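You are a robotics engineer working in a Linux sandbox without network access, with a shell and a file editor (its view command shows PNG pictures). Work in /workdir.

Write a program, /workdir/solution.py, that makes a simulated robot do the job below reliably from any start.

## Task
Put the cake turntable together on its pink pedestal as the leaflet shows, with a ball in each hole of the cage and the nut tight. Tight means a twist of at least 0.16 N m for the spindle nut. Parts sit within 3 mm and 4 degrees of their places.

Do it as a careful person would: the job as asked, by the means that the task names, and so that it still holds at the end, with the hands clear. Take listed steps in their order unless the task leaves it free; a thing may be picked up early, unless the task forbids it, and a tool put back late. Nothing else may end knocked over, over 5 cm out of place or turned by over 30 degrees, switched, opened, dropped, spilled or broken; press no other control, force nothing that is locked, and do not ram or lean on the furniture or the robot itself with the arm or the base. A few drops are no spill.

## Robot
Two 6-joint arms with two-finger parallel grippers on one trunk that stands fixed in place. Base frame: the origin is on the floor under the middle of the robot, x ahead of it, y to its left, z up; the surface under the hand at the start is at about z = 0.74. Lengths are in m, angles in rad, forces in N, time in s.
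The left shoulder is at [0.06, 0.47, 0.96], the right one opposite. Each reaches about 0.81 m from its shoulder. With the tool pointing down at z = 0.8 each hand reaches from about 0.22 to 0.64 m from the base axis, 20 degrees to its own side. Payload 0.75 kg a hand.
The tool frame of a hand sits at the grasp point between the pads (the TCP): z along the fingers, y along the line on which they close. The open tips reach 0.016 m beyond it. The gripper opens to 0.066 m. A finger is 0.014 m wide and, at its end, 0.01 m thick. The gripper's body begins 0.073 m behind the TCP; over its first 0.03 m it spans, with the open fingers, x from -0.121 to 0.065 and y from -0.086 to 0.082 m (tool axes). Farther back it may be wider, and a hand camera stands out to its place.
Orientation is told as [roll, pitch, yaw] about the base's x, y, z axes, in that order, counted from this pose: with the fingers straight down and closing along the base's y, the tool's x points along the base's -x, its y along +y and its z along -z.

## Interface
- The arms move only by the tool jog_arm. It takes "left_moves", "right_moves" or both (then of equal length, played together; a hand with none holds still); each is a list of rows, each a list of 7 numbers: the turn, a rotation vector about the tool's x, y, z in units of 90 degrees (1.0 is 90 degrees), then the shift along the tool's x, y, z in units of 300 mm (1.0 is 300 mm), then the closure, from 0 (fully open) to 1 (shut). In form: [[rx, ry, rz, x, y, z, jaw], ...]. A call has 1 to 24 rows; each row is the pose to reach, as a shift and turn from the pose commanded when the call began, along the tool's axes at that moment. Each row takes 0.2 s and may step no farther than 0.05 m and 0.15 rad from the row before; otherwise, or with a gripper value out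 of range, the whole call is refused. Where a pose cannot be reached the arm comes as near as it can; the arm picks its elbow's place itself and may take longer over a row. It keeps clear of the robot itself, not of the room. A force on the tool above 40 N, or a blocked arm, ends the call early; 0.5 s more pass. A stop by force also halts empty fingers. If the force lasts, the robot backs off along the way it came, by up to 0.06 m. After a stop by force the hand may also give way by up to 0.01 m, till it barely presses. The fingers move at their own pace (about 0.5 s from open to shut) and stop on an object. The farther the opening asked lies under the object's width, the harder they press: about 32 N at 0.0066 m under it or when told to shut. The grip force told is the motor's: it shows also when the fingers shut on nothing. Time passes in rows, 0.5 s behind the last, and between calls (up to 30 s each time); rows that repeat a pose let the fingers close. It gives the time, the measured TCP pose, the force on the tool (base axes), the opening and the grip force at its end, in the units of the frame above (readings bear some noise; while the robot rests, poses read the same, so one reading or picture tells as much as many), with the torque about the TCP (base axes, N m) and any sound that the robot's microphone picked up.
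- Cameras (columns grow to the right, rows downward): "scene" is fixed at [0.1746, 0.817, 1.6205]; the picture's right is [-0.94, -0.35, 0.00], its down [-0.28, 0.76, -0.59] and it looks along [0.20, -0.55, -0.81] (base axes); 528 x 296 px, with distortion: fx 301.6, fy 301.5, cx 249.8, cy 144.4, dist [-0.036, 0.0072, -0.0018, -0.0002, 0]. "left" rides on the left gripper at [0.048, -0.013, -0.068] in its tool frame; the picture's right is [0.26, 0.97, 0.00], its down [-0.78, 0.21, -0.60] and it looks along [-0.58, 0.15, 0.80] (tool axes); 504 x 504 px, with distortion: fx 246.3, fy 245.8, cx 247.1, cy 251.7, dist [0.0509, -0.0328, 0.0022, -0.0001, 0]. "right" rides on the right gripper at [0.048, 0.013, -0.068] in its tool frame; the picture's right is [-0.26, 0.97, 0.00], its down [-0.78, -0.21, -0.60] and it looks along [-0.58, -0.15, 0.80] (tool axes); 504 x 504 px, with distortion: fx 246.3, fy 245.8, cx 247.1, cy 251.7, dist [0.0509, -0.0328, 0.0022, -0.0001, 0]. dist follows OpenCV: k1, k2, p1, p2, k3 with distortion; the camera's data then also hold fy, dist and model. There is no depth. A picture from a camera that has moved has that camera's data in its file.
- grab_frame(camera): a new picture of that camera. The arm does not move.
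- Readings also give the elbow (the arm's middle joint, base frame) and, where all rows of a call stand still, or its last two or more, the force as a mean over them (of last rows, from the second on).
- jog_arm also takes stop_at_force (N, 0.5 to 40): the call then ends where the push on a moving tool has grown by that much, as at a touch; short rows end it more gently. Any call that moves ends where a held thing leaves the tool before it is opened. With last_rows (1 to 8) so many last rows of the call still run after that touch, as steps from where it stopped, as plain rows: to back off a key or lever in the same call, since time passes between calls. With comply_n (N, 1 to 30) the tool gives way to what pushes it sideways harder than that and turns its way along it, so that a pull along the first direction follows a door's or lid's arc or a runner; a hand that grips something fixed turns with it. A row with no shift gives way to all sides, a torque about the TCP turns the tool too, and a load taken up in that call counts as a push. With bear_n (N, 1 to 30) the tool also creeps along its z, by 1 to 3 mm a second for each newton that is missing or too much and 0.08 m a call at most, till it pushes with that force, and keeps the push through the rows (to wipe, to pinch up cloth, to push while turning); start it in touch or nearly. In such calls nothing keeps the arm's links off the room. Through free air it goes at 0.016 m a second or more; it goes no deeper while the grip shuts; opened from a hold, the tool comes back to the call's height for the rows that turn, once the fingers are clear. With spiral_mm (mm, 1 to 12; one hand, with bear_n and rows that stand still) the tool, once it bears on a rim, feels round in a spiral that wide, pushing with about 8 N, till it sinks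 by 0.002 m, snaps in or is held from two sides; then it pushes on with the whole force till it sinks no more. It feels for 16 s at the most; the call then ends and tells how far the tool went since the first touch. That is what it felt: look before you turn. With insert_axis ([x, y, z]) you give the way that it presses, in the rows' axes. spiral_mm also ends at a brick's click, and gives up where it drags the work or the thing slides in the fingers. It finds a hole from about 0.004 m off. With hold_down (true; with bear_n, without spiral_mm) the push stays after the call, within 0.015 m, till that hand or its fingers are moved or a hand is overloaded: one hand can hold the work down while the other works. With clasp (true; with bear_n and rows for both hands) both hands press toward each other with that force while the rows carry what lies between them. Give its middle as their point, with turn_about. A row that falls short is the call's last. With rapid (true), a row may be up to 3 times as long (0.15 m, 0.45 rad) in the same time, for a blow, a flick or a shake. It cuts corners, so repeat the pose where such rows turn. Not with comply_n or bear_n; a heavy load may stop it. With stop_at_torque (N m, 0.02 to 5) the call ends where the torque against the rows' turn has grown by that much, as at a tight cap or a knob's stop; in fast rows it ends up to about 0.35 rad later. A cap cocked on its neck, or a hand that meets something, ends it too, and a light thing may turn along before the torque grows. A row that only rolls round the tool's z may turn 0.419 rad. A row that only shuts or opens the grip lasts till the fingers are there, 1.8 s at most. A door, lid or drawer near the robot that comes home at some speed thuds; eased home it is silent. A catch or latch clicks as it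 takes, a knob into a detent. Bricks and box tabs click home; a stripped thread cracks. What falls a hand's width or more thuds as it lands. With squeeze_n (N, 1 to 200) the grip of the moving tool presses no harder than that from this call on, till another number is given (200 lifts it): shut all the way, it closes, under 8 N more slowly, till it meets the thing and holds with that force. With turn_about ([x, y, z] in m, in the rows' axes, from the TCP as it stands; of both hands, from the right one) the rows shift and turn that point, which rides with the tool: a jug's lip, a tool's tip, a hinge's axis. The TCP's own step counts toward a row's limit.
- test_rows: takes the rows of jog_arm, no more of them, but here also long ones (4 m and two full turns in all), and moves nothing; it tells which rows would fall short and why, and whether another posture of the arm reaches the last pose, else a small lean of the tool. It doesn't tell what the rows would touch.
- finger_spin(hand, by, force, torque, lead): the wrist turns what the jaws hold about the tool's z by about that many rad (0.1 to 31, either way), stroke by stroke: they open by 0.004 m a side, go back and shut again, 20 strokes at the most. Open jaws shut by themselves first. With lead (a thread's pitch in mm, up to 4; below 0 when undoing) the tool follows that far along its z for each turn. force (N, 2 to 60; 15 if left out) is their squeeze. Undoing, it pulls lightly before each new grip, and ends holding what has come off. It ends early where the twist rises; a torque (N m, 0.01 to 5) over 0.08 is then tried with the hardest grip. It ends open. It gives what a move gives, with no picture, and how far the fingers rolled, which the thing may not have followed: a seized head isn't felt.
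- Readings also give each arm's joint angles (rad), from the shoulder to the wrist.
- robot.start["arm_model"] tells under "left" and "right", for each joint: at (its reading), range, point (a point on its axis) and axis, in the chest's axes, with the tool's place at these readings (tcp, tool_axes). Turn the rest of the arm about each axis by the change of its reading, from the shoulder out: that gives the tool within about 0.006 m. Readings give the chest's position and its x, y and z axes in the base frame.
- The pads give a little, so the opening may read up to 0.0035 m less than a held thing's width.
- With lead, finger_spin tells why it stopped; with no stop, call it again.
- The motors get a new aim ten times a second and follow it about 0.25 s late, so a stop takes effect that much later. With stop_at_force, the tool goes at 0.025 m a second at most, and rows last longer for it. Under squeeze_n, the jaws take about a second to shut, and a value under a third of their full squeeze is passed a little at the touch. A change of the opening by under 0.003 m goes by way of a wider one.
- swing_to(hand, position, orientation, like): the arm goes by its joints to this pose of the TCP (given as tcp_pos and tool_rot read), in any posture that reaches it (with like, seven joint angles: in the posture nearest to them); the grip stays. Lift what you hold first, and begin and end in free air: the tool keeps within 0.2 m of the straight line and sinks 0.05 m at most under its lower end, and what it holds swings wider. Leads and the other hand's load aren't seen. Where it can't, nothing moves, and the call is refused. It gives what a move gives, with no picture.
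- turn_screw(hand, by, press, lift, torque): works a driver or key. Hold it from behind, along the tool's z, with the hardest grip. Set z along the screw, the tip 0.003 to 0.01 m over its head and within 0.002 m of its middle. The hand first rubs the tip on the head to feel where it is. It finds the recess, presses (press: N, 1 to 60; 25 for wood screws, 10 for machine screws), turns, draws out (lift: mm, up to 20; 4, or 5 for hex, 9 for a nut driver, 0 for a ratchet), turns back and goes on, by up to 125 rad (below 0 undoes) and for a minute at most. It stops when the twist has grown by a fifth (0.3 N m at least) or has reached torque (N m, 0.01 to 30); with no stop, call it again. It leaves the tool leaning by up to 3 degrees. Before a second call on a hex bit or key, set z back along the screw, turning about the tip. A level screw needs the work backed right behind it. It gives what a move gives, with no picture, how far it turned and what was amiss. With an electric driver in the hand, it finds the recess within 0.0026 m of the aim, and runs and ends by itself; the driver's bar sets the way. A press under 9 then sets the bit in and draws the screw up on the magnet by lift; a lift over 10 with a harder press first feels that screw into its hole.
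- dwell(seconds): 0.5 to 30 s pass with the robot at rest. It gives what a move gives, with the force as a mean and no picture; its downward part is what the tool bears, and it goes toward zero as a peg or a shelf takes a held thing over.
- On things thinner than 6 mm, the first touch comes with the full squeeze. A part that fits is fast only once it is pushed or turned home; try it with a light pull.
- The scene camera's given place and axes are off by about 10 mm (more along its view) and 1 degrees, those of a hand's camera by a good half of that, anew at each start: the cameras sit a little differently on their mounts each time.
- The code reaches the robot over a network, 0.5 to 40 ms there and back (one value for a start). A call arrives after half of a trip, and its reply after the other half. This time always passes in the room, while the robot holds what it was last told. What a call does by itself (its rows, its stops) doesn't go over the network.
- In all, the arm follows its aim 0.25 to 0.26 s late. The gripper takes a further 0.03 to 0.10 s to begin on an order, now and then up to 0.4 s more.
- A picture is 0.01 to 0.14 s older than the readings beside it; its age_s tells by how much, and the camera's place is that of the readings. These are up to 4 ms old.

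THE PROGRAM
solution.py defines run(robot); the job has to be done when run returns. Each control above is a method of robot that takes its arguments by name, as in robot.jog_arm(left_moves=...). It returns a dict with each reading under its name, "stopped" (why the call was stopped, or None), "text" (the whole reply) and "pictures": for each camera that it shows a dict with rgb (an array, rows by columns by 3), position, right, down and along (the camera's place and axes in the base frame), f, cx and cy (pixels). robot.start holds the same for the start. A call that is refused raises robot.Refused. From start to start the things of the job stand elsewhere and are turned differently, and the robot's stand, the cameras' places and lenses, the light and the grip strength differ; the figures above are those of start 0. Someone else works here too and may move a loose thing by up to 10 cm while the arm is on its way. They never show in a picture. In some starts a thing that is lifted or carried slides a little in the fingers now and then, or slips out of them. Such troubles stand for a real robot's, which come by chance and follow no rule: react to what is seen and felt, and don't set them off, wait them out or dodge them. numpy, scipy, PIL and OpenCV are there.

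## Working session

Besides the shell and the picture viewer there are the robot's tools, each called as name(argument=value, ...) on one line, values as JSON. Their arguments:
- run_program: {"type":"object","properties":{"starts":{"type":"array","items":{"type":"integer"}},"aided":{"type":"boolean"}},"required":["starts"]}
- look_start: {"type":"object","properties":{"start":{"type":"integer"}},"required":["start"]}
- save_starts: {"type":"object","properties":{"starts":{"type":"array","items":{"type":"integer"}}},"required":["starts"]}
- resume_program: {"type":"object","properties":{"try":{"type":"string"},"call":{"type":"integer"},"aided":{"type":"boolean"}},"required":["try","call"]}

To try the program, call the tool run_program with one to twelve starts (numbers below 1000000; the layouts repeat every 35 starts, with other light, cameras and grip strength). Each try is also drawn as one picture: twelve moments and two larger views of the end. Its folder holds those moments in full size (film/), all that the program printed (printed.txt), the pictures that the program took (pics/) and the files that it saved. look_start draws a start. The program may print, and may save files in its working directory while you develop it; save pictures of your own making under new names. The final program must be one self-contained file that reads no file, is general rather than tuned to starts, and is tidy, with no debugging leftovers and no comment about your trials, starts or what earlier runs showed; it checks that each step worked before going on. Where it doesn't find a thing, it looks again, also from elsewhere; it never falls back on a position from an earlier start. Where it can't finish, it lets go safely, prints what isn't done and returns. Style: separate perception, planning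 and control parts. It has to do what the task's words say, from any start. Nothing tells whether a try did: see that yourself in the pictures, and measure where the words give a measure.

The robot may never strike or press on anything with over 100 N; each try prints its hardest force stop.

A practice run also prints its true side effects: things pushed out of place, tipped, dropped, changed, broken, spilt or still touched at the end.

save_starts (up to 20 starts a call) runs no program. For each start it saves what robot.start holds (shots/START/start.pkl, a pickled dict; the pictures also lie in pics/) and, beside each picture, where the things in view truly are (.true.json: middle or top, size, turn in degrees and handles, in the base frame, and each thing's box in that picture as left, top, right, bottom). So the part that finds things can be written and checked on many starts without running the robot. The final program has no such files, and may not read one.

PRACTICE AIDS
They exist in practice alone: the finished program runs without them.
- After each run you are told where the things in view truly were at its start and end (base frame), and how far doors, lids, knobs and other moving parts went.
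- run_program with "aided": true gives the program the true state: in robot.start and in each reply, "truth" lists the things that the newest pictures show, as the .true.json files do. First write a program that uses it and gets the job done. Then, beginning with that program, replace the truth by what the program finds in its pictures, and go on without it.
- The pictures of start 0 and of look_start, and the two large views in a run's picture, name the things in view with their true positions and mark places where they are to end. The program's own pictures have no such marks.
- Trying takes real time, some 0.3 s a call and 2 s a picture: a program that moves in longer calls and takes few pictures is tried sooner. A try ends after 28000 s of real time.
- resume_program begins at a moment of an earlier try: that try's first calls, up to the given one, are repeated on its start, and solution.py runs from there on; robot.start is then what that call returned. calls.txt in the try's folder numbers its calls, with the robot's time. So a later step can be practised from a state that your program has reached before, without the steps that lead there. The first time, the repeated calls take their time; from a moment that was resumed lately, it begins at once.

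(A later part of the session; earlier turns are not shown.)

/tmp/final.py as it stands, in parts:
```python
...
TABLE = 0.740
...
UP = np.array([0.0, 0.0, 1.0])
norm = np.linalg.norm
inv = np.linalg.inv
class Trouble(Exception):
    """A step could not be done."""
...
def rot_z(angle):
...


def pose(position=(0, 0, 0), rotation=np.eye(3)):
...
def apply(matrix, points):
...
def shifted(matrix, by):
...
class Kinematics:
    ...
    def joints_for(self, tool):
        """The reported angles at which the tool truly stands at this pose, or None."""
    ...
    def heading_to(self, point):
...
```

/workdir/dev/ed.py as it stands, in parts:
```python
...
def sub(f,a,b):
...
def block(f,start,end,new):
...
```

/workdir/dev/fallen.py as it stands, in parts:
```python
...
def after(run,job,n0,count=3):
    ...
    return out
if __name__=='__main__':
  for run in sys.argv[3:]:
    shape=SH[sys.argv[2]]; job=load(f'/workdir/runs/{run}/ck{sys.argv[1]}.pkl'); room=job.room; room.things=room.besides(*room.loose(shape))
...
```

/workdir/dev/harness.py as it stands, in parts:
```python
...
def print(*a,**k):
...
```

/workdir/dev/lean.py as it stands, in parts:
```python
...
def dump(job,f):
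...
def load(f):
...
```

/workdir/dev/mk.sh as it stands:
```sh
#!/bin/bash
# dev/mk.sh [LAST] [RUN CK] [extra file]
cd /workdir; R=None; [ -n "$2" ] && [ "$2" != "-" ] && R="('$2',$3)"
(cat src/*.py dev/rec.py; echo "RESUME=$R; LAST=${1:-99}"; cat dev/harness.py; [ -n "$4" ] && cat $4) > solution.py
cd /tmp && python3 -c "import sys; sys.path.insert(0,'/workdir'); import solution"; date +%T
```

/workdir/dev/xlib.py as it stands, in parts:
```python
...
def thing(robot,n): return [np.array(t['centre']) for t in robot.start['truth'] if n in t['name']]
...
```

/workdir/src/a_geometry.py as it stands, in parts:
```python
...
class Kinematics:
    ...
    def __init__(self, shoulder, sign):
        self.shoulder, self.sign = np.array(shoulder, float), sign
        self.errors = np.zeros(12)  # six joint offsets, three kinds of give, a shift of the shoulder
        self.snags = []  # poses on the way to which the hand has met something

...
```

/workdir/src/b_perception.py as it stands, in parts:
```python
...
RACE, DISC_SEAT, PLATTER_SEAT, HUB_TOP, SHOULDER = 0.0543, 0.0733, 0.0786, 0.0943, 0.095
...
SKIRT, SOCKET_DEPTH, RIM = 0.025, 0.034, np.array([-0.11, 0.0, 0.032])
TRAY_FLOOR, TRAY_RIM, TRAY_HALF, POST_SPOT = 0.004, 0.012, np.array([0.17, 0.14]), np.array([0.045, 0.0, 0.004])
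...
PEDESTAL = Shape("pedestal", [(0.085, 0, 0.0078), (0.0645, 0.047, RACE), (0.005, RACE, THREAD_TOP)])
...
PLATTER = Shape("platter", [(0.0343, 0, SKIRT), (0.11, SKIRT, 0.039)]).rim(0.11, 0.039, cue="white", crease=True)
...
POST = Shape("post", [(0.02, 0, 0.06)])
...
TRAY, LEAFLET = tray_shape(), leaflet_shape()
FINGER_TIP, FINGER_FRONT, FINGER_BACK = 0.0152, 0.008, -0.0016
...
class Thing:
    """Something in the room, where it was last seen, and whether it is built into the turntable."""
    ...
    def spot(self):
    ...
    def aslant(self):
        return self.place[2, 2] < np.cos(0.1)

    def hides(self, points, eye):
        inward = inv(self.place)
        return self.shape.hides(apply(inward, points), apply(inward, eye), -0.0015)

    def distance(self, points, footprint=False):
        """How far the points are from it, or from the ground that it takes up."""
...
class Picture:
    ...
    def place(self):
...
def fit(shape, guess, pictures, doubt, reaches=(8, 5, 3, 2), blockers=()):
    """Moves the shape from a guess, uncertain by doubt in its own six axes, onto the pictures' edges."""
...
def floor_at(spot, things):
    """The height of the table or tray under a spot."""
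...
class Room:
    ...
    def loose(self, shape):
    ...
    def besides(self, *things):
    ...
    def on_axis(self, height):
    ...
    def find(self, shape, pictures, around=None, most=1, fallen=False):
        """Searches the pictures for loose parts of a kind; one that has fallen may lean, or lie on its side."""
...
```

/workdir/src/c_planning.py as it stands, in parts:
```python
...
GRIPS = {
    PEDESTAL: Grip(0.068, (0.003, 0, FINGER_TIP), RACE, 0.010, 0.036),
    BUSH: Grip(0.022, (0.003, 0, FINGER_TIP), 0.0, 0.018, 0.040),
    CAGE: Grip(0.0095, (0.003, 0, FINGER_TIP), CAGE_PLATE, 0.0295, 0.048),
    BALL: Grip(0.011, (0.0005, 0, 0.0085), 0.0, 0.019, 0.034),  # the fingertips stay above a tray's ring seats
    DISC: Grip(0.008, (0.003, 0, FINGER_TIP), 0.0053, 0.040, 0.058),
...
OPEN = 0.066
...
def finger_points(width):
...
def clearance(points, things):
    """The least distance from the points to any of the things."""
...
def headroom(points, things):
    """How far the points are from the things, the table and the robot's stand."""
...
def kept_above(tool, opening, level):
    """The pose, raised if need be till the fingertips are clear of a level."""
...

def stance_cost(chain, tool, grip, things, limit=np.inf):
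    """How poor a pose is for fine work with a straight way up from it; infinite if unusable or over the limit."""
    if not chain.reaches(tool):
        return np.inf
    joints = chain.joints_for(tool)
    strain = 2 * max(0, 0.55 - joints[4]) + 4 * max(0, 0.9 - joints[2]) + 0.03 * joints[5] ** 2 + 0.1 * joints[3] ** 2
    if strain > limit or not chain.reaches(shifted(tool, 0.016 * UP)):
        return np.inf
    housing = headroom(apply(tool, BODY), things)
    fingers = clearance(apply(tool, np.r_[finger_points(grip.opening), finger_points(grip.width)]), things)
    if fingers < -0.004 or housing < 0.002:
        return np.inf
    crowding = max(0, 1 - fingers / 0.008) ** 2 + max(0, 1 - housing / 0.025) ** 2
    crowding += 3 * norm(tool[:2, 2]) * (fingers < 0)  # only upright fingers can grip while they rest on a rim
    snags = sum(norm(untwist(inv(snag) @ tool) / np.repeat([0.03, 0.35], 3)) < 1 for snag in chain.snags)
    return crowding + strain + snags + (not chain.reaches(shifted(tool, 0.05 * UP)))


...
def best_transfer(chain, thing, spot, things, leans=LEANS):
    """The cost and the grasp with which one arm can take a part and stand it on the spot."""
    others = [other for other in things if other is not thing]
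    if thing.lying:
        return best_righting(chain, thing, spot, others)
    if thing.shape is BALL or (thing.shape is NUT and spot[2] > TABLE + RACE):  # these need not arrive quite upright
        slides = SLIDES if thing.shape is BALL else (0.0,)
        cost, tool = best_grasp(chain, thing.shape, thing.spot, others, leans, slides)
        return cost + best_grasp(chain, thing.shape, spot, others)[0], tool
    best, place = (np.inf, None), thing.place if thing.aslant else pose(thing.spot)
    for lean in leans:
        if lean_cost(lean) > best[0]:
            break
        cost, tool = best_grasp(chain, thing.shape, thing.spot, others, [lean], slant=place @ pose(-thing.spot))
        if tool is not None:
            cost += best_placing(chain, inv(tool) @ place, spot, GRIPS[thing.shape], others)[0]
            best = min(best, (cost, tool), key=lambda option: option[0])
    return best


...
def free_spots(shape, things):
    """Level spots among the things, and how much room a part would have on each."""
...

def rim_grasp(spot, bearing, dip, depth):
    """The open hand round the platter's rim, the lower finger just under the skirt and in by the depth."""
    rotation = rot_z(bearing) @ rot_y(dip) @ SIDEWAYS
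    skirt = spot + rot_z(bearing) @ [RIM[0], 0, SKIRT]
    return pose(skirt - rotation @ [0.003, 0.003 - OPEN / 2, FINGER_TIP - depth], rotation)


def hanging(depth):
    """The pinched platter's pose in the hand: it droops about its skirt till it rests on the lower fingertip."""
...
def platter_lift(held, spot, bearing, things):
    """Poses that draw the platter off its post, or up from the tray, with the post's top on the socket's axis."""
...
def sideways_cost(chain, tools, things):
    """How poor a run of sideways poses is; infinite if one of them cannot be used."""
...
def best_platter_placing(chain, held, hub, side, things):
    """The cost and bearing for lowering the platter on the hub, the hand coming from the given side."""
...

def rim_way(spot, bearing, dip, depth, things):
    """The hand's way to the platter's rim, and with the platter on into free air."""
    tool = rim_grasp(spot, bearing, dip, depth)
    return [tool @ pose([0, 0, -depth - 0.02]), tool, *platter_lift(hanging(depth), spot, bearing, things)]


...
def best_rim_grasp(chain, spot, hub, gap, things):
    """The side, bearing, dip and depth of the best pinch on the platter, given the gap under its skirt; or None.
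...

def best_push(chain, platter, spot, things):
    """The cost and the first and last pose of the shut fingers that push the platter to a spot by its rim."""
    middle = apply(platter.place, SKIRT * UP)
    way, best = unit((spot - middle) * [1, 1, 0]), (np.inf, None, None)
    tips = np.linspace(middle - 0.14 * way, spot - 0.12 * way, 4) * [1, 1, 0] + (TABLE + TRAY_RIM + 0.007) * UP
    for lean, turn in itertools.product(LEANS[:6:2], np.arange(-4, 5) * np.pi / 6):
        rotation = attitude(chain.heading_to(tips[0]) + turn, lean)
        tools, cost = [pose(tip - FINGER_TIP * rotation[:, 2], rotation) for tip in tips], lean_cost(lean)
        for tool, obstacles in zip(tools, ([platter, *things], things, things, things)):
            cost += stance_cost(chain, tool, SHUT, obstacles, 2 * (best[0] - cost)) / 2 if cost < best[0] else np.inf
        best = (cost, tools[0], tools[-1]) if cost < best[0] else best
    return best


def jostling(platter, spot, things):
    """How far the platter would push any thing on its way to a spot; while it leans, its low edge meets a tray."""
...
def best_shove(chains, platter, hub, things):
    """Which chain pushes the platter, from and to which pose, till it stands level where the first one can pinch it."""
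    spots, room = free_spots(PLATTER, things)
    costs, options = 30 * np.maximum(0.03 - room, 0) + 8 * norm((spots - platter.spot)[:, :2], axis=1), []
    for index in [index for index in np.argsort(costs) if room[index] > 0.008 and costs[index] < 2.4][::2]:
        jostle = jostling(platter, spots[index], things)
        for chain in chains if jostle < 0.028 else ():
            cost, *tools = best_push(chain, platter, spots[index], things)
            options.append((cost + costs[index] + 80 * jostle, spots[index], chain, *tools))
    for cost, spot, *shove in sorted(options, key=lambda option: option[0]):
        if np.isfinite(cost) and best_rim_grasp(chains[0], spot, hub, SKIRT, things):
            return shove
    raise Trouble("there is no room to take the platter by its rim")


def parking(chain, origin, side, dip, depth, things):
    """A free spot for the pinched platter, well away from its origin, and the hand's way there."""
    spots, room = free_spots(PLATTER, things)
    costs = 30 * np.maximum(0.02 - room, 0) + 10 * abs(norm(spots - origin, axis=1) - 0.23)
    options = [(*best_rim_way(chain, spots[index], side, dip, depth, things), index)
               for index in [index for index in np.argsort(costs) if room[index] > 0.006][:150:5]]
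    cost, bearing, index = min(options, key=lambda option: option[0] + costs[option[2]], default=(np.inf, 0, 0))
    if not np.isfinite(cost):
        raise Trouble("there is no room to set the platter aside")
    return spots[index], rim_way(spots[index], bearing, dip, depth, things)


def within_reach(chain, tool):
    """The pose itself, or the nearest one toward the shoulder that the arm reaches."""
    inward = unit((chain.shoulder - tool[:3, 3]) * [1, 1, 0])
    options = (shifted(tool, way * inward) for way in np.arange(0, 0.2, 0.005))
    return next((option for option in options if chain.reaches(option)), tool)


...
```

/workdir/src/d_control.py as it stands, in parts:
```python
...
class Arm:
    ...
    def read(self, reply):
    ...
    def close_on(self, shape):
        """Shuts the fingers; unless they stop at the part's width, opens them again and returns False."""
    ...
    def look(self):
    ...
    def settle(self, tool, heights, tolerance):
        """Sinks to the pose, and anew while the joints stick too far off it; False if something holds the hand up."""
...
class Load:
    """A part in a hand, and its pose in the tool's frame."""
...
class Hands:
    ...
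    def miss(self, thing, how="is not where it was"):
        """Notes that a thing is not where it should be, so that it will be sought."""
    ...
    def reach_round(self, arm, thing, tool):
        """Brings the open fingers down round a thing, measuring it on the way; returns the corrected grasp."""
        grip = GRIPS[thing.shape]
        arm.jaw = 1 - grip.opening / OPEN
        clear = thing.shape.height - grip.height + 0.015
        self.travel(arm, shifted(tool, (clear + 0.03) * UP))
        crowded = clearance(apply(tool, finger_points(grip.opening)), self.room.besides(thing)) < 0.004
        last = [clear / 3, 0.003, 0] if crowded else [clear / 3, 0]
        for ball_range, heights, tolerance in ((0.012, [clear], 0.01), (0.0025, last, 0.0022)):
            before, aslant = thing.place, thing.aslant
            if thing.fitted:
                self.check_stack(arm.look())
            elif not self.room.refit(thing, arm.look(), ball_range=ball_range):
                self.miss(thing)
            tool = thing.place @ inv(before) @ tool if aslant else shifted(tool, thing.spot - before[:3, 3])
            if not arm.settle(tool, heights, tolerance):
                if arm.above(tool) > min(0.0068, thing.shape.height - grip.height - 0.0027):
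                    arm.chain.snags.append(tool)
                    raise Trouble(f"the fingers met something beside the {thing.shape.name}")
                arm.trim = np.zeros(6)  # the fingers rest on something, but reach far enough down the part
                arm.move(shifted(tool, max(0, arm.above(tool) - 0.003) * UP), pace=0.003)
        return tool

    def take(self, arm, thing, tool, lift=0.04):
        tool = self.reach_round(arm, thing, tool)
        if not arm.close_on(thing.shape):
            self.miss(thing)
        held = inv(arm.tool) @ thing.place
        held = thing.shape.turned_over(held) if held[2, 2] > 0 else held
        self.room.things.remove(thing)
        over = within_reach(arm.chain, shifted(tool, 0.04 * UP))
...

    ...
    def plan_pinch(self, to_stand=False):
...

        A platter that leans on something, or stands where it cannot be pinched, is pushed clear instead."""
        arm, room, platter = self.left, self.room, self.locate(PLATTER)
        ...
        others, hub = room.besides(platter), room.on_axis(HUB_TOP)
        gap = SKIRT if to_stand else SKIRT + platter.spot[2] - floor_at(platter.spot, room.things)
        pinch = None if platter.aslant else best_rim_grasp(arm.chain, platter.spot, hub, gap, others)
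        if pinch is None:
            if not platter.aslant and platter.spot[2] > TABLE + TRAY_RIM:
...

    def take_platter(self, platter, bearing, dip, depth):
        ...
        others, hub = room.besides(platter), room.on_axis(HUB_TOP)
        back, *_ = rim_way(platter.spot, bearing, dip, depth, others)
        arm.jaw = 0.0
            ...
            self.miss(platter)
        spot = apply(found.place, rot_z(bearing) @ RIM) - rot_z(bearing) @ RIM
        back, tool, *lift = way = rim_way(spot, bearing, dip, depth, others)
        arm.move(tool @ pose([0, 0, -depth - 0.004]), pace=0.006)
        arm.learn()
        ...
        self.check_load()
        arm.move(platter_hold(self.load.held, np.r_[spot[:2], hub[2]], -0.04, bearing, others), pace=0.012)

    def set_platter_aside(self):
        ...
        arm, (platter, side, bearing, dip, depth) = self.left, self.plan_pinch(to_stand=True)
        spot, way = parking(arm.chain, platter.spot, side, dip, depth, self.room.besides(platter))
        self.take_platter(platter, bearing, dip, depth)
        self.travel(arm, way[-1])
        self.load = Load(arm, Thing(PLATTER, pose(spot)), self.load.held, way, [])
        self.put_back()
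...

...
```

View /workdir/view/b.png

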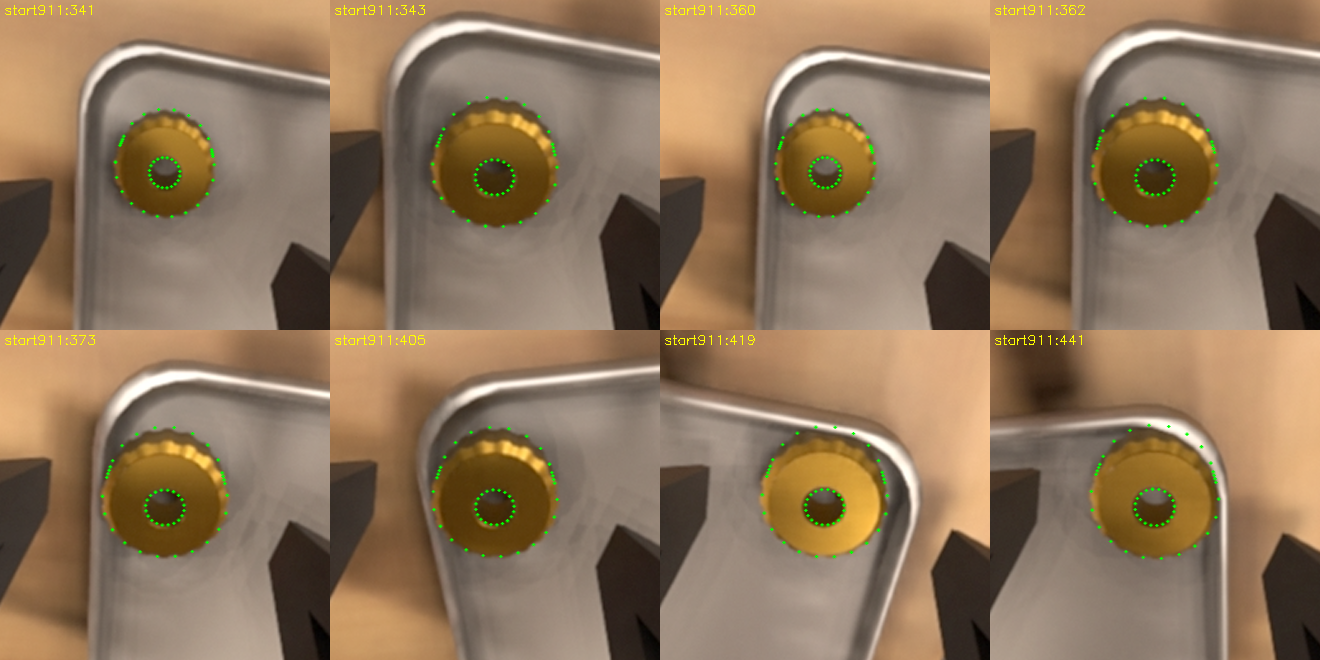

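View /workdir/view/a.png

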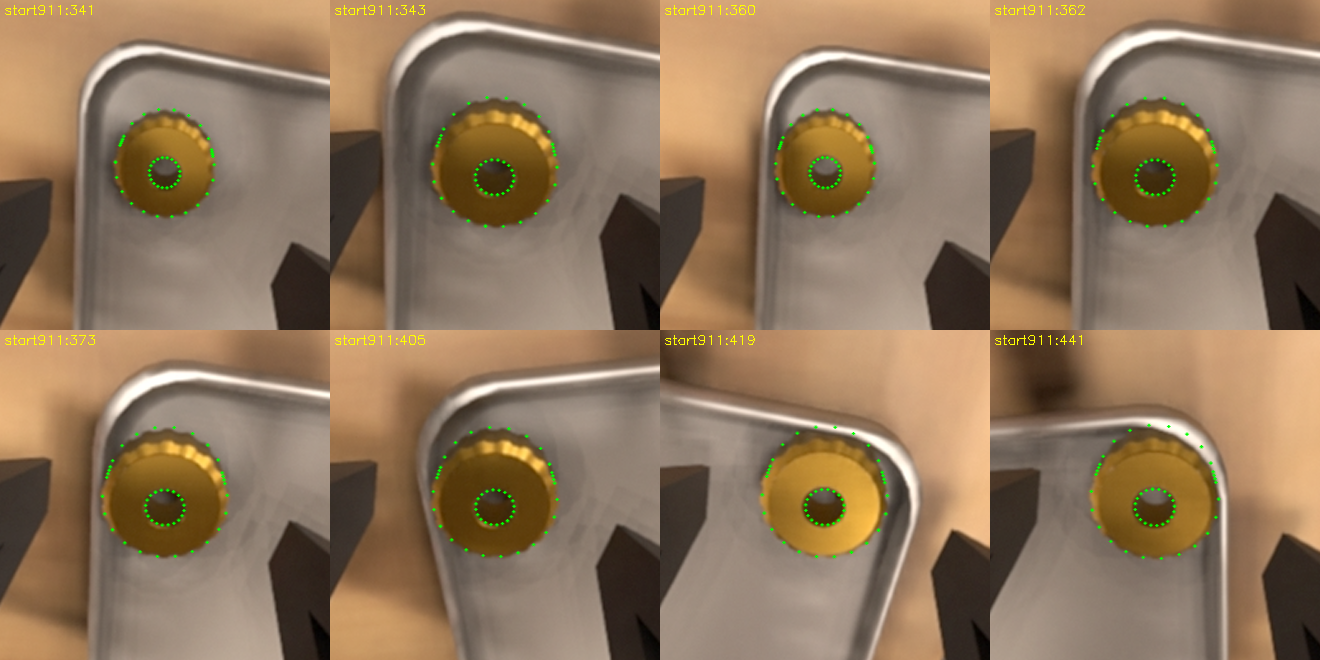

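```bash
cd /workdir; export OMP_NUM_THREADS=1 OPENBLAS_NUM_THREADS=1; for r in 901 902 905 907 909 910 903 900 908 911; do echo $r; grep -A22 'DROP platter' runs/053_start$r/dev.txt | grep 'fit platter' | head -1; done; awk '$1>=387 && $1<=400' runs/053_start904/dev.txt | cut -c1-150; 
SZ=330 NC=4 PYTHONPATH=dev:$PYTHONPATH python3 dev/vf.py 053_start904:399 053_start901:722 053_start902:711 053_start905:748 053_start907:758 053_start909:670 053_start910:703 053_start903:788 053_start906:764 053_start906:766 053_start906:768 053_start904:393
```

```text
901
722   fit platter [464.1, 382.9, 761.9] moved [-1.2, 2.5, 3.1] tilt [221.6, 323.0] 0.904 66
902
711   fit platter [474.1, 430.2, 780.4] moved [0.0, -1.2, 0.6] tilt [-141.3, 511.4] 0.924 61
905
748   fit platter [477.8, 220.9, 764.9] moved [-1.1, 0.1, 6.2] tilt [302.8, 281.9] 0.968 61
907
758   fit platter [371.8, 269.9, 760.3] moved [0.4, 0.2, 0.4] tilt [-393.0, 12.9] 1.0 59
909
670   fit platter [373.5, 409.3, 761.9] moved [0.5, 0.3, 0.0] tilt [-135.4, 346.0] 1.0 58
910
703   fit platter [451.8, 326.2, 763.0] moved [-0.7, 0.8, 2.2] tilt [362.3, 183.7] 0.886 62
903
788   fit platter [501.5, 135.8, 722.9] moved [-0.2, -0.1, 0.7] tilt [51.3, -42.7] 1.0 68
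900
738   fit platter [502.3, 390.4, 752.1] moved [0.1, -0.1, 0.5] tilt [22.0, 236.1] 0.97 64
908
754   fit platter [511.2, 295.0, 759.2] moved [0.0, -0.3, 0.2] tilt [83.7, 341.3] 0.891 57
911
737   fit platter [515.8, 406.0, 746.5] moved [-0.3, -0.1, 0.3] tilt [-3.2, -194.7] 0.933 56
387 DROP disc 0.063 [{'size': [0.128, 0.128, 0.021]}]
387 !! Trouble: DROP disc 0.06.
388   l jaw 0.044 w 43.3 0.0 
390   l move [417.4, 98.5, 947.3] lean 0.18 miss [-1.8, 1.2, 0.4] w 43.3 
392   l move [403.1, 71.6, 950.0] lean 0.00 miss [-0.6, 1.3, 1.4] w 43.3 
394   l move [374.4, 61.5, 947.3] lean 0.18 miss [0.3, 0.6, -1.3] w 43.3 
396   l move [410.2, 132.7, 896.7] lean 0.24 miss [-0.5, 0.4, 0.4] w 43.3 
397   fit turntable [410.7, 132.5, 739.8] moved [-0.0, 0.2, -0.1] tilt [1.5, -5.4] 0.944 85
398   l move [406.5, -50.0, 831.5] lean 0.39 miss [-2.4, -0.2, 2.5] w 57.4 
399   fit disc [408.3, -53.8, 750.3] moved [1.6, 0.5, -0.1] tilt [-9.4, 148.0] 0.348 31
399 !! Trouble: the disc is not where it was.
400   l move [406.5, -50.0, 871.5] lean 0.39 miss [-3.7, 0.2, -2.7] w 57.4 
```

View /workdir/view/a.png

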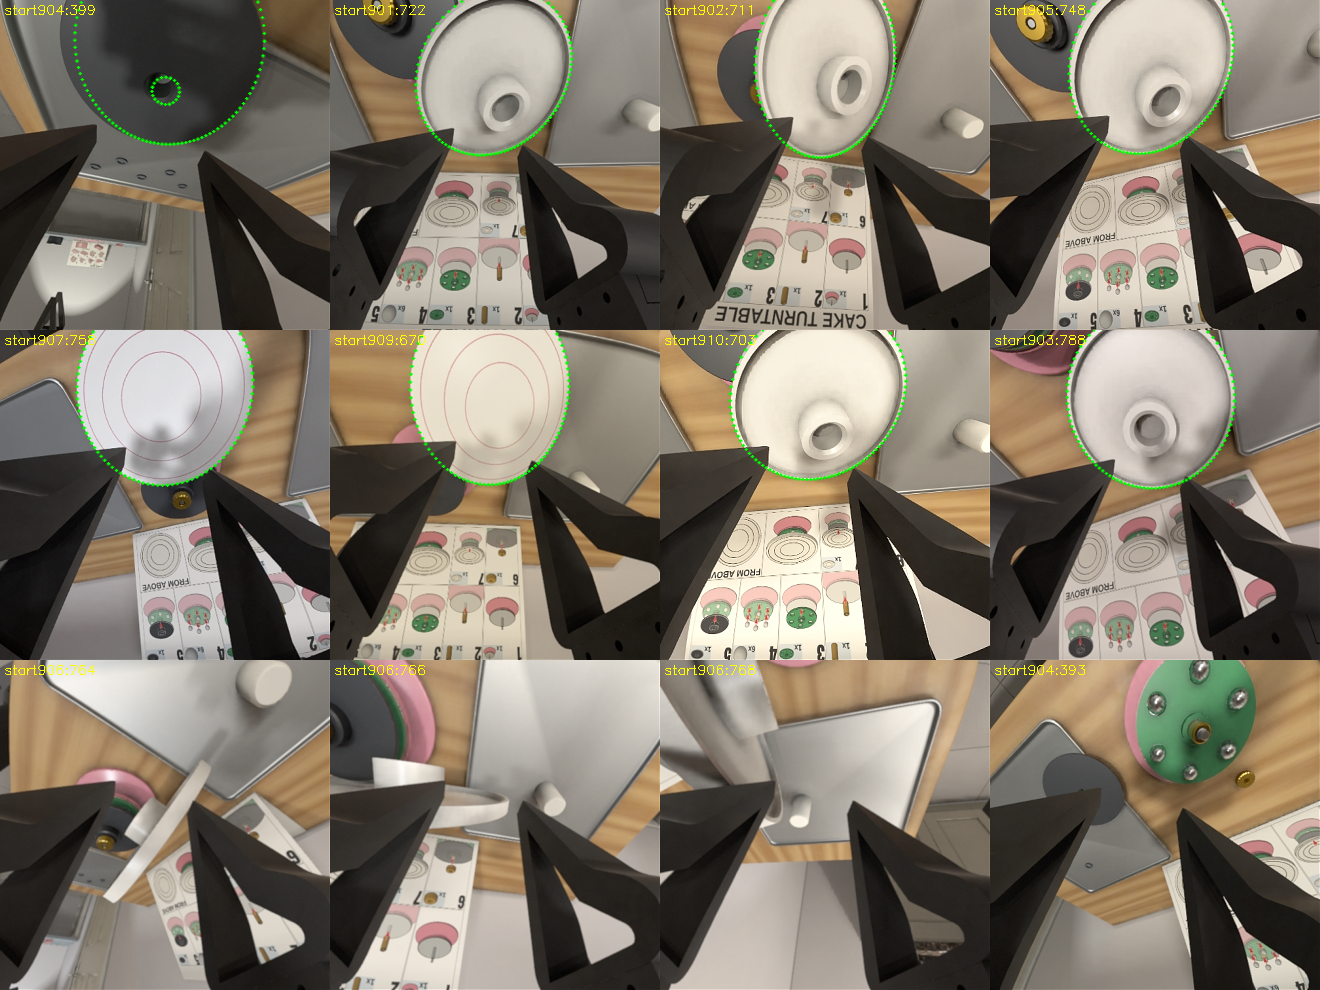

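```bash
cd /workdir; export OMP_NUM_THREADS=1 OPENBLAS_NUM_THREADS=1; for r in runs/0{35_start211,44_start246,46_start281}; do echo $r; sed -n '/STEP 12/,/STEP 13/p' $r/dev.txt | grep -v '  fit\|roll' | head -22 | cut -c1-140; done
cat > /tmp/l3.py <<'EOF'
exec(open('/workdir/dev/fallen.py').read().split("if __name__=='__main__':\n  for")[0])
for run,n0 in (('053_start907',746),('053_start909',660)):
    job=load(f'/workdir/runs/{run}/ck14.pkl'); room=job.room; room.things=room.besides(*room.loose(PLATTER))
    pics=after(run,job,n0); look=pics[1].tool; room.find(PLATTER,pics,(look[:3,3]+.17*look[:3,2],.2),fallen=True)
    p=room.loose(PLATTER)[0]; print(run,p.spot.round(3),p.place[:3,2].round(2),[(t.shape.name,t.spot[:2].round(2).tolist()) for t in room.things if t.shape in(TRAY,PEDESTAL,LEAFLET,POST)]); dump(job,f'/tmp/j{run[-3:]}.pkl')
    things=room.besides(p); hub=room.on_axis(HUB_TOP); spots,rm=free_spots(PLATTER,things)
    costs=30*np.maximum(0.03-rm,0)+8*norm((spots-p.spot)[:,:2],axis=1)
    for i in [i for i in np.argsort(costs) if rm[i]>0.008][:40:4]:
        print(spots[i].round(3),'room %.3f cost %.2f jostle %.3f'%(rm[i],costs[i],jostling(p,spots[i],things)),[round(best_push(a.chain,p,spots[i],things)[0],2) for a in job.hands.arms],bool(best_rim_grasp(job.hands.left.chain,spots[i],hub,SKIRT,things)))
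EOF
python3 /tmp/l3.py
```

```text
runs/035_start211
292 STEP 12 starting the nut
293   l move [305.5, 448.4, 817.2] lean 0.00 miss [-1.7, 0.2, -0.8] w 44.3 
295   l move [305.2, 447.4, 787.7] lean 0.00 miss [-2.6, -0.3, -1.5] w 44.3 
297   l move [305.0, 447.2, 771.1] lean 0.00 miss [-1.7, 0.1, -0.6] w 44.3 
298   l move [305.0, 447.2, 765.8] lean 0.00 miss [-0.1, -0.2, 2.0] w 44.1 
299   l move [305.0, 447.2, 762.8] lean 0.00 miss [0.2, -0.2, 4.5] w 43.2 
300   l move [305.0, 447.2, 764.3] lean 0.00 miss [-0.6, -0.3, 3.2] w 44.4 
301   l jaw 0 w 26.5 28.7 
302   l move [305.0, 447.2, 802.8] lean 0.00 miss [0.9, -1.6, 2.6] w 26.5 
303   l move [359.5, 480.0, 801.9] lean 0.00 miss [-0.7, -0.7, -0.4] w 26.5 
304   held nut [-0.8, 0.7, 23.7] [9.3, -25.4, -999.6] at [359.5, 480.1, 778.3] [-5.2, -22.9]
305   l move [359.3, 479.4, 779.7] lean 0.00 miss [-1.1, -0.5, -0.8] w 26.5 
306   l move [359.3, 479.4, 771.7] lean 0.00 miss [-2.5, 0.7, -0.9] w 26.5 
307   l move [359.3, 479.4, 766.7] lean 0.00 miss [-2.2, -0.3, 0.5] w 26.5 
308   l jaw 0.044 w 43.6 0.0 
309   l move [359.3, 479.4, 811.7] lean 0.00 miss [-1.0, -1.0, 1.9] w 43.6 
310   l move [360.0, 480.0, 817.2] lean 0.00 miss [-1.3, -0.7, -0.4] w 43.6 
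312   l move [358.0, 479.6, 787.5] lean 0.00 miss [-0.9, -0.3, -1.6] w 43.6 
314   l move [357.6, 480.0, 770.7] lean 0.00 miss [-2.1, 0.1, 0.3] w 43.6 
315   l move [357.6, 480.0, 762.4] lean 0.00 miss [-2.3, -0.3, -0.4] w 43.6 
316   l move [357.6, 480.0, 778.4] lean 0.00 miss [1.2, 0.7, 1.7] w 43.6 
317   l move [357.6, 480.0, 768.4] lean 0.00 miss [2.5, 0.7, 0.5] w 43.6 
runs/044_start246
325 STEP 12 starting the nut
326   l move [305.4, 448.5, 817.2] lean 0.00 miss [-1.3, -0.9, -2.4] w 44.2 
328   l move [304.8, 447.8, 787.5] lean 0.00 miss [-1.3, -0.3, -0.5] w 44.2 
330   l move [304.9, 447.6, 770.8] lean 0.00 miss [-1.1, 0.3, -0.7] w 44.2 
331   l move [304.9, 447.6, 765.5] lean 0.00 miss [-1.3, 0.3, 2.2] w 44.2 
332   l move [304.9, 447.6, 764.7] lean 0.00 miss [-1.3, 0.3, 2.9] w 44.3 
333   l jaw 0 w 26.7 25.5 
334   l move [304.9, 447.6, 802.5] lean 0.00 miss [-1.3, -1.4, 1.1] w 26.7 
335   l move [359.5, 479.9, 801.0] lean 0.01 miss [-1.3, 1.1, -1.4] w 26.7 
336   held nut [-0.2, 0.4, 22.7] [-12.2, 19.1, -999.7] at [358.2, 481.6, 776.6] [26.2, 13.9]
337   l move [359.9, 479.4, 778.7] lean 0.01 miss [-0.2, 0.9, -0.7] w 26.7 
338   l move [359.9, 479.4, 770.7] lean 0.01 miss [-2.9, -1.5, -1.0] w 26.7 
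339   l move [359.9, 479.4, 765.7] lean 0.01 miss [-1.1, -0.9, 0.4] w 26.7 
340   l jaw 0.044 w 44.8 0.0 
341   l move [359.9, 479.4, 810.7] lean 0.01 miss [-0.2, -0.9, 1.6] w 44.8 
342   l move [360.0, 480.0, 817.2] lean 0.00 miss [1.7, -1.2, 2.9] w 44.8 
344   l move [358.7, 478.8, 787.3] lean 0.00 miss [-1.4, 0.5, -1.4] w 44.8 
346   l move [358.4, 478.9, 770.7] lean 0.00 miss [-0.5, -1.0, -0.3] w 44.8 
347   l move [358.4, 478.9, 762.4] lean 0.00 miss [-1.8, -0.8, -1.0] w 44.8 
348   l jaw 0 w 26.5 25.2 
349   l move [358.4, 478.9, 802.4] lean 0.00 miss [3.7, -0.4, 3.0] w 26.5 
351   l move [398.7, 276.4, 896.6] lean 0.00 miss [-0.5, 0.9, -0.2] w 26.5 
runs/046_start281
306 STEP 12 starting the nut
308   l move [304.6, 448.5, 817.2] lean 0.00 miss [-0.6, 0.2, -1.2] w 43.9 
310   l move [305.0, 447.7, 787.6] lean 0.00 miss [-1.3, -0.3, -2.4] w 43.9 
312   l move [304.7, 448.0, 771.0] lean 0.00 miss [-1.6, -1.1, -0.8] w 43.9 
313   l move [304.7, 448.0, 765.7] lean 0.00 miss [-1.9, -0.9, 2.4] w 44.3 
314 !! Trouble: the left arm stopped short (stopped in row 4 (left hand): the force on the tool passed its limit at 40 N (the readings are f
315   l move [303.3, 447.1, 808.2] lean 0.00 miss [0.8, -0.6, 3.5] w 43.8 
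317   l move [304.7, 448.0, 817.7] lean 0.00 miss [-0.9, 0.9, -1.0] w 43.8 
319   l move [304.5, 447.3, 787.7] lean 0.00 miss [-1.9, 1.1, -0.3] w 43.8 
321   l move [304.5, 447.4, 771.0] lean 0.00 miss [-0.8, -0.5, -2.1] w 43.8 
322   l move [304.5, 447.4, 765.7] lean 0.00 miss [-0.7, -0.0, 2.5] w 43.8 
323   l move [304.5, 447.4, 765.2] lean 0.00 miss [-0.5, -0.2, 2.8] w 43.9 
324   l jaw 0 w 26.0 29.7 
325   l move [304.5, 447.4, 802.7] lean 0.00 miss [-0.1, -0.4, -0.0] w 26.0 
326   l move [341.3, 640.4, 802.4] lean 0.00 miss [-0.3, -0.4, -1.4] w 26.0 
327   held nut [1.0, -0.1, 23.2] [10.2, -8.5, -999.9] at [339.5, 639.2, 777.2] [-0.8, -14.2]
328   l move [340.9, 640.4, 779.2] lean 0.00 miss [-1.0, -1.5, -2.2] w 26.0 
329   l move [340.9, 640.4, 771.2] lean 0.00 miss [-2.7, -0.9, -1.1] w 26.0 
330   l move [340.9, 640.4, 766.2] lean 0.00 miss [-3.6, -1.5, 1.0] w 26.0 
331   l jaw 0.044 w 44.8 0.0 
332   l move [340.9, 640.4, 811.2] lean 0.00 miss [0.5, 0.6, 0.1] w 44.8 
333   l move [340.0, 640.0, 817.2] lean 0.00 miss [0.7, 1.4, 0.3] w 44.8 
053_start907 [0.371 0.27  0.76 ] [-0.39  0.02  0.92] [('pedestal', [0.48, 0.26]), ('leaflet', [0.65, 0.31]), ('tray', [0.46, 0.0]), ('tray', [0.46, 0.61]), ('post', [0.51, 0.61])]
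[0.34 0.42 0.74] room 0.017 cost 1.62 jostle 0.058 [np.float64(0.07), inf] True
[0.38  0.06  0.744] room 0.032 cost 1.68 jostle 0.110 [np.float64(0.16), inf] True
[0.39  0.06  0.744] room 0.028 cost 1.76 jostle 0.110 [np.float64(0.15), inf] False
[0.39  0.05  0.744] room 0.037 cost 1.76 jostle 0.111 [np.float64(0.13), inf] False
[0.37  0.04  0.744] room 0.040 cost 1.84 jostle 0.111 [np.float64(0.16), inf] False
[0.37  0.08  0.744] room 0.019 cost 1.85 jostle 0.111 [np.float64(0.1), inf] True
[0.41  0.04  0.744] room 0.039 cost 1.86 jostle 0.111 [np.float64(0.11), inf] False
[0.35  0.07  0.744] room 0.020 cost 1.90 jostle 0.111 [np.float64(0.11), inf] True
[0.38  0.03  0.744] room 0.050 cost 1.92 jostle 0.111 [np.float64(0.13), inf] False
[0.41  0.03  0.744] room 0.048 cost 1.94 jostle 0.111 [np.float64(0.12), inf] False
053_start909 [0.373 0.409 0.762] [-0.14  0.34  0.93] [('pedestal', [0.48, 0.3]), ('leaflet', [0.66, 0.29]), ('tray', [0.46, 0.0]), ('tray', [0.45, 0.6]), ('post', [0.5, 0.6])]
[0.35  0.54  0.744] room 0.028 cost 1.13 jostle 0.055 [np.float64(0.84), inf] True
[0.37  0.52  0.744] room 0.015 cost 1.33 jostle 0.055 [np.float64(0.49), inf] True
[0.36  0.54  0.744] room 0.019 cost 1.39 jostle 0.055 [np.float64(0.56), inf] True
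[0.35  0.56  0.744] room 0.022 cost 1.45 jostle 0.056 [np.float64(0.83), inf] True
[0.33  0.52  0.744] room 0.009 cost 1.59 jostle 0.055 [np.float64(2.1), inf] True
[0.33  0.53  0.744] room 0.008 cost 1.68 jostle 0.055 [np.float64(1.58), inf] True
[0.34  0.58  0.744] room 0.016 cost 1.82 jostle 0.055 [np.float64(0.98), inf] True
[0.34  0.59  0.744] room 0.015 cost 1.91 jostle 0.055 [np.float64(0.85), inf] True
[0.36  0.58  0.744] room 0.009 cost 2.01 jostle 0.055 [np.float64(0.61), inf] True
[0.35  0.65  0.744] room 0.023 cost 2.16 jostle 0.052 [np.float64(0.47), inf] True
```

```bash
cd /workdir; export OMP_NUM_THREADS=1 OPENBLAS_NUM_THREADS=1; cp -r src old/src_ctx14a
cat > /tmp/e.py <<'EOF'
from ed import *
sub(P,'''        return self.place[2, 2] < np.cos(0.1)
''','''        return self.place[2, 2] < np.cos(0.1)

    @property
    def stance(self):
        """Its pose, without a tilt so slight that it may be an error of the fit."""
        return self.place if self.aslant else pose(self.spot)
''')
sub(C,'''def stance_cost(''','''def over_rim(tool, thing, things):
    """The grasp, raised to a tray's rim if that runs between a fingertip and the part."""
    opening = GRIPS[thing.shape].opening
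    tips = apply(tool, [[0.003, side * (opening / 2 + 0.003), FINGER_TIP] for side in (1, -1)])
    across = any(floor_at(tip, things) != floor_at(thing.spot, things) for tip in tips)
    return kept_above(tool, opening, TABLE + TRAY_RIM - 0.001) if across and not thing.lying else tool


def posture_cost(''')
s=open(C).read().replace('stance_cost','posture_cost'); open(C,'w').write(s)
sub(C,'''    best, place = (np.inf, None), thing.place if thing.aslant else pose(thing.spot)
''','''    best, slant = (np.inf, None), thing.stance @ pose(-thing.spot)
''')
sub(C,'''others, [lean], slant=place @ pose(-thing.spot))''','''others, [lean], slant=slant)''')
sub(C,'''inv(tool) @ place, spot, GRIPS[thing.shape], others)[0]''','''inv(tool) @ thing.stance, spot, GRIPS[thing.shape], others)[0]''')
sub(C,'''def rim_grasp(spot, bearing, dip, depth):''','''def rim_grasp(platter, bearing, dip, depth):''')
sub(C,'''    skirt = spot + rot_z(bearing) @ [RIM[0], 0, SKIRT]
    return pose(skirt''','''    skirt = rot_z(bearing) @ [RIM[0], 0, SKIRT]
    return platter.stance @ pose(skirt''')
block(C,'def rim_way(','def best_push(','''def rim_way(platter, bearing, dip, depth, things):
    """The hand's way to the platter's rim, and with the platter on into free air."""
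    tool = rim_grasp(platter, bearing, dip, depth)
    lift = ([shifted(tool, rise * UP) for rise in (0.02, 0.06)] if platter.aslant else
            platter_lift(hanging(depth), platter.spot, bearing, things))
    return [tool @ pose([0, 0, -depth - 0.02]), tool, *lift]


def best_rim_way(chain, platter, side, dip, depth, things):
    """The cost and bearing of the best way to the platter's rim from the given side."""
    options = [(np.inf, 0.0)]
    for bearing in chain.heading_to(platter.spot) + side * np.arange(0.5, 1.9, 0.15):
        tool = rim_grasp(platter, bearing, dip, depth)
        ends = [tool, tool @ pose([0, 0, -depth - 0.02])]
        fingers = np.vstack([apply(end, finger_points(OPEN)) for end in ends])
        room = headroom(fingers, things) - 0.003 if platter.aslant else clearance(fingers, things)
        if room > 0.002 and np.isfinite(sideways_cost(chain, ends, things)):
            outlying = max(0, apply(tool, -0.2 * UP)[1] - platter.spot[1] - 0.15)
            way = rim_way(platter, bearing, dip, depth, things)
            options.append((sideways_cost(chain, way, things) + 3 * outlying, bearing))
    return min(options)


def best_rim_grasp(chain, platter, hub, gap, things):
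    """The side, bearing, dip and depth of the best pinch on the platter, given the gap under its skirt; or None.

    The deeper the pinch, the less the platter droops."""
    options = []
    for side in (1, -1):
        later, _ = best_platter_placing(chain, hanging(0.025), hub, side, things)
        for dip in np.arange(0.25, 0.62, 0.05):
            depth = min(0.042, (gap - 0.002 - 0.013 * np.cos(dip)) / np.sin(dip))
            cost, bearing = best_rim_way(chain, platter, side, dip, depth, things)
            options.append((later + cost + dip - 30 * depth, side, bearing, dip, depth))
    cost, *grasp = min(options)
    return grasp if np.isfinite(cost) else None


''')
sub(C,'''best_rim_grasp(chains[0], spot, hub, SKIRT, things)''','''best_rim_grasp(chains[0], Thing(PLATTER, pose(spot)), hub, SKIRT, things)''')
block(C,'def parking(','def within_reach(','''def parking(chain, origin, side, dip, depth, things):
    """The pinched platter as it will stand on a free spot well away from its origin, and the hand's way there."""
    spots, room = free_spots(PLATTER, things)
    costs, options = 30 * np.maximum(0.02 - room, 0) + 10 * abs(norm(spots - origin, axis=1) - 0.23), [(np.inf, 0, None)]
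    for index in [index for index in np.argsort(costs) if room[index] > 0.006][:150:5]:
        parked = Thing(PLATTER, pose(spots[index]))
        cost, bearing = best_rim_way(chain, parked, side, dip, depth, things)
        options.append((cost + costs[index], bearing, parked))
    cost, bearing, parked = min(options, key=lambda option: option[0])
    if not np.isfinite(cost):
        raise Trouble("there is no room to set the platter aside")
    return parked, rim_way(parked, bearing, dip, depth, things)


''')
sub(C,'''    costs, options = 30 * np.maximum(0.02 - room, 0) + 10 * abs(norm(spots - origin, axis=1) - 0.23), [(np.inf, 0, None)]
''','''    costs = 30 * np.maximum(0.02 - room, 0) + 10 * abs(norm(spots - origin, axis=1) - 0.23)
    options = [(np.inf, 0.0, None)]
''')
sub(D,'''        gap = SKIRT if to_stand else SKIRT + platter.spot[2] - floor_at(platter.spot, room.things)
        pinch = None if platter.aslant else best_rim_grasp(arm.chain, platter.spot, hub, gap, others)
''','''        raised = 0.0 if to_stand or platter.aslant else platter.spot[2] - floor_at(platter.spot, room.things)
        pinch = best_rim_grasp(arm.chain, platter, hub, SKIRT + raised, others)
''')
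sub(D,'''        A platter that leans on something, or stands where it cannot be pinched, is pushed clear instead."""''','''        A platter that stands or leans where it cannot be pinched is pushed clear instead."""''')
sub(D,'''rim_way(platter.spot, bearing, dip, depth, others)''','''rim_way(platter, bearing, dip, depth, others)''')
sub(D,'''        spot = apply(found.place, rot_z(bearing) @ RIM) - rot_z(bearing) @ RIM
        back, tool, *lift = way = rim_way(spot, bearing, dip, depth, others)
''','''        rim = rot_z(bearing) @ RIM
        seen = Thing(PLATTER, shifted(platter.stance, apply(found.place, rim) - apply(platter.stance, rim)))
        back, tool, *lift = way = rim_way(seen, bearing, dip, depth, others)
''')
sub(D,'''np.r_[spot[:2], hub[2]], -0.04''','''np.r_[seen.spot[:2], hub[2]], -0.04''')
sub(D,'''        spot, way = parking(''','''        parked, way = parking(''')
sub(D,'''Load(arm, Thing(PLATTER, pose(spot)), self.load.held, way, [])''','''Load(arm, parked, self.load.held, way, [])''')
sub(D,'''            if not arm.settle(tool, heights, tolerance):
''','''            tool = over_rim(tool, thing, self.room.things)
            if not arm.settle(tool, heights, tolerance):
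''')
sub(D,'''        if not arm.close_on(thing.shape):
            self.miss(thing)
        held = inv''','''        arm.chain.snags.append(tool)
        if not arm.close_on(thing.shape):
            self.miss(thing)
        arm.chain.snags.pop()
        held = inv''')
sub(G,'''# poses on the way to which the hand has met something''','''# grasps in which the fingers have met something other than the part''')
EOF
PYTHONPATH=dev:$PYTHONPATH python3 /tmp/e.py; cat dev/ed.py; awk 'length>120' src/*.py
cat > /tmp/l4.py <<'EOF'
exec(open('/workdir/dev/fallen.py').read().split("if __name__=='__main__':\n  for")[0])
for run,n0 in (('053_start907',746),('053_start909',660),('053_start900',727),('053_start908',742),('053_start911',726)):
    job=load(f'/workdir/runs/{run}/ck14.pkl'); room=job.room; room.things=room.besides(*room.loose(PLATTER))
    pics=after(run,job,n0); look=pics[1].tool; room.find(PLATTER,pics,(look[:3,3]+.17*look[:3,2],.2),fallen=True)
    p=room.loose(PLATTER)[0]; things=room.besides(p); hub=room.on_axis(HUB_TOP); ch=job.hands.left.chain
    g=best_rim_grasp(ch,p,hub,SKIRT,things); print(run,p.spot.round(3),p.place[:3,2].round(2),g and np.round(g,3))
    if g: print(best_rim_way(ch,p,g[0],g[2],g[3],things),[ch.joints_for(t).round(2) for t in rim_way(p,*g[1:],things)[1:2]])
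EOF
python3 /tmp/l4.py
```

```text
G,P,C,D,J=['/workdir/src/'+x for x in ('a_geometry.py','b_perception.py','c_planning.py','d_control.py','e_job.py')]
def sub(f,a,b):
    s=open(f).read(); assert s.count(a)==1,(f,s.count(a),a); open(f,'w').write(s.replace(a,b))
def block(f,start,end,new):
    s=open(f).read(); a=s.index(start); b=s.index(end,a+1) if end else len(s); open(f,'w').write(s[:a]+new+s[b:])
053_start907 [0.371 0.27  0.76 ] [-0.39  0.02  0.92] [-1.    -2.121  0.25   0.042]
(np.float64(0.2878105967456377), np.float64(-2.1209582576727977)) [array([-0.07,  0.7 ,  1.85,  0.89,  1.47,  1.73])]
053_start909 [0.373 0.409 0.762] [-0.14  0.34  0.93] [1.    1.358 0.25  0.042]
(np.float64(0.004634675916144331), np.float64(1.3575456816921148)) [array([ 0.85,  0.53,  2.05, -0.81,  1.36,  1.29])]
053_start900 [0.502 0.391 0.752] [0.01 0.23 0.97] [1.    0.472 0.3   0.036]
(np.float64(0.31919577594684295), np.float64(0.4724026973007633)) [array([ 0.71,  0.56,  2.41, -2.03,  1.13,  1.69])]
053_start908 [0.511 0.295 0.759] [0.08 0.34 0.94] None
053_start911 [0.516 0.406 0.746] [ 0.   -0.19  0.98] [-1.    -0.639  0.3    0.036]
(np.float64(0.04834010961781621), np.float64(-0.6391517346949103)) [array([-0.31,  0.57,  2.43,  2.2 ,  1.09,  1.51])]
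```

```bash
cd /workdir; export OMP_NUM_THREADS=1 OPENBLAS_NUM_THREADS=1; dev/mk.sh 99 - - dev/x_drop.py
```

```text
06:17:11
```

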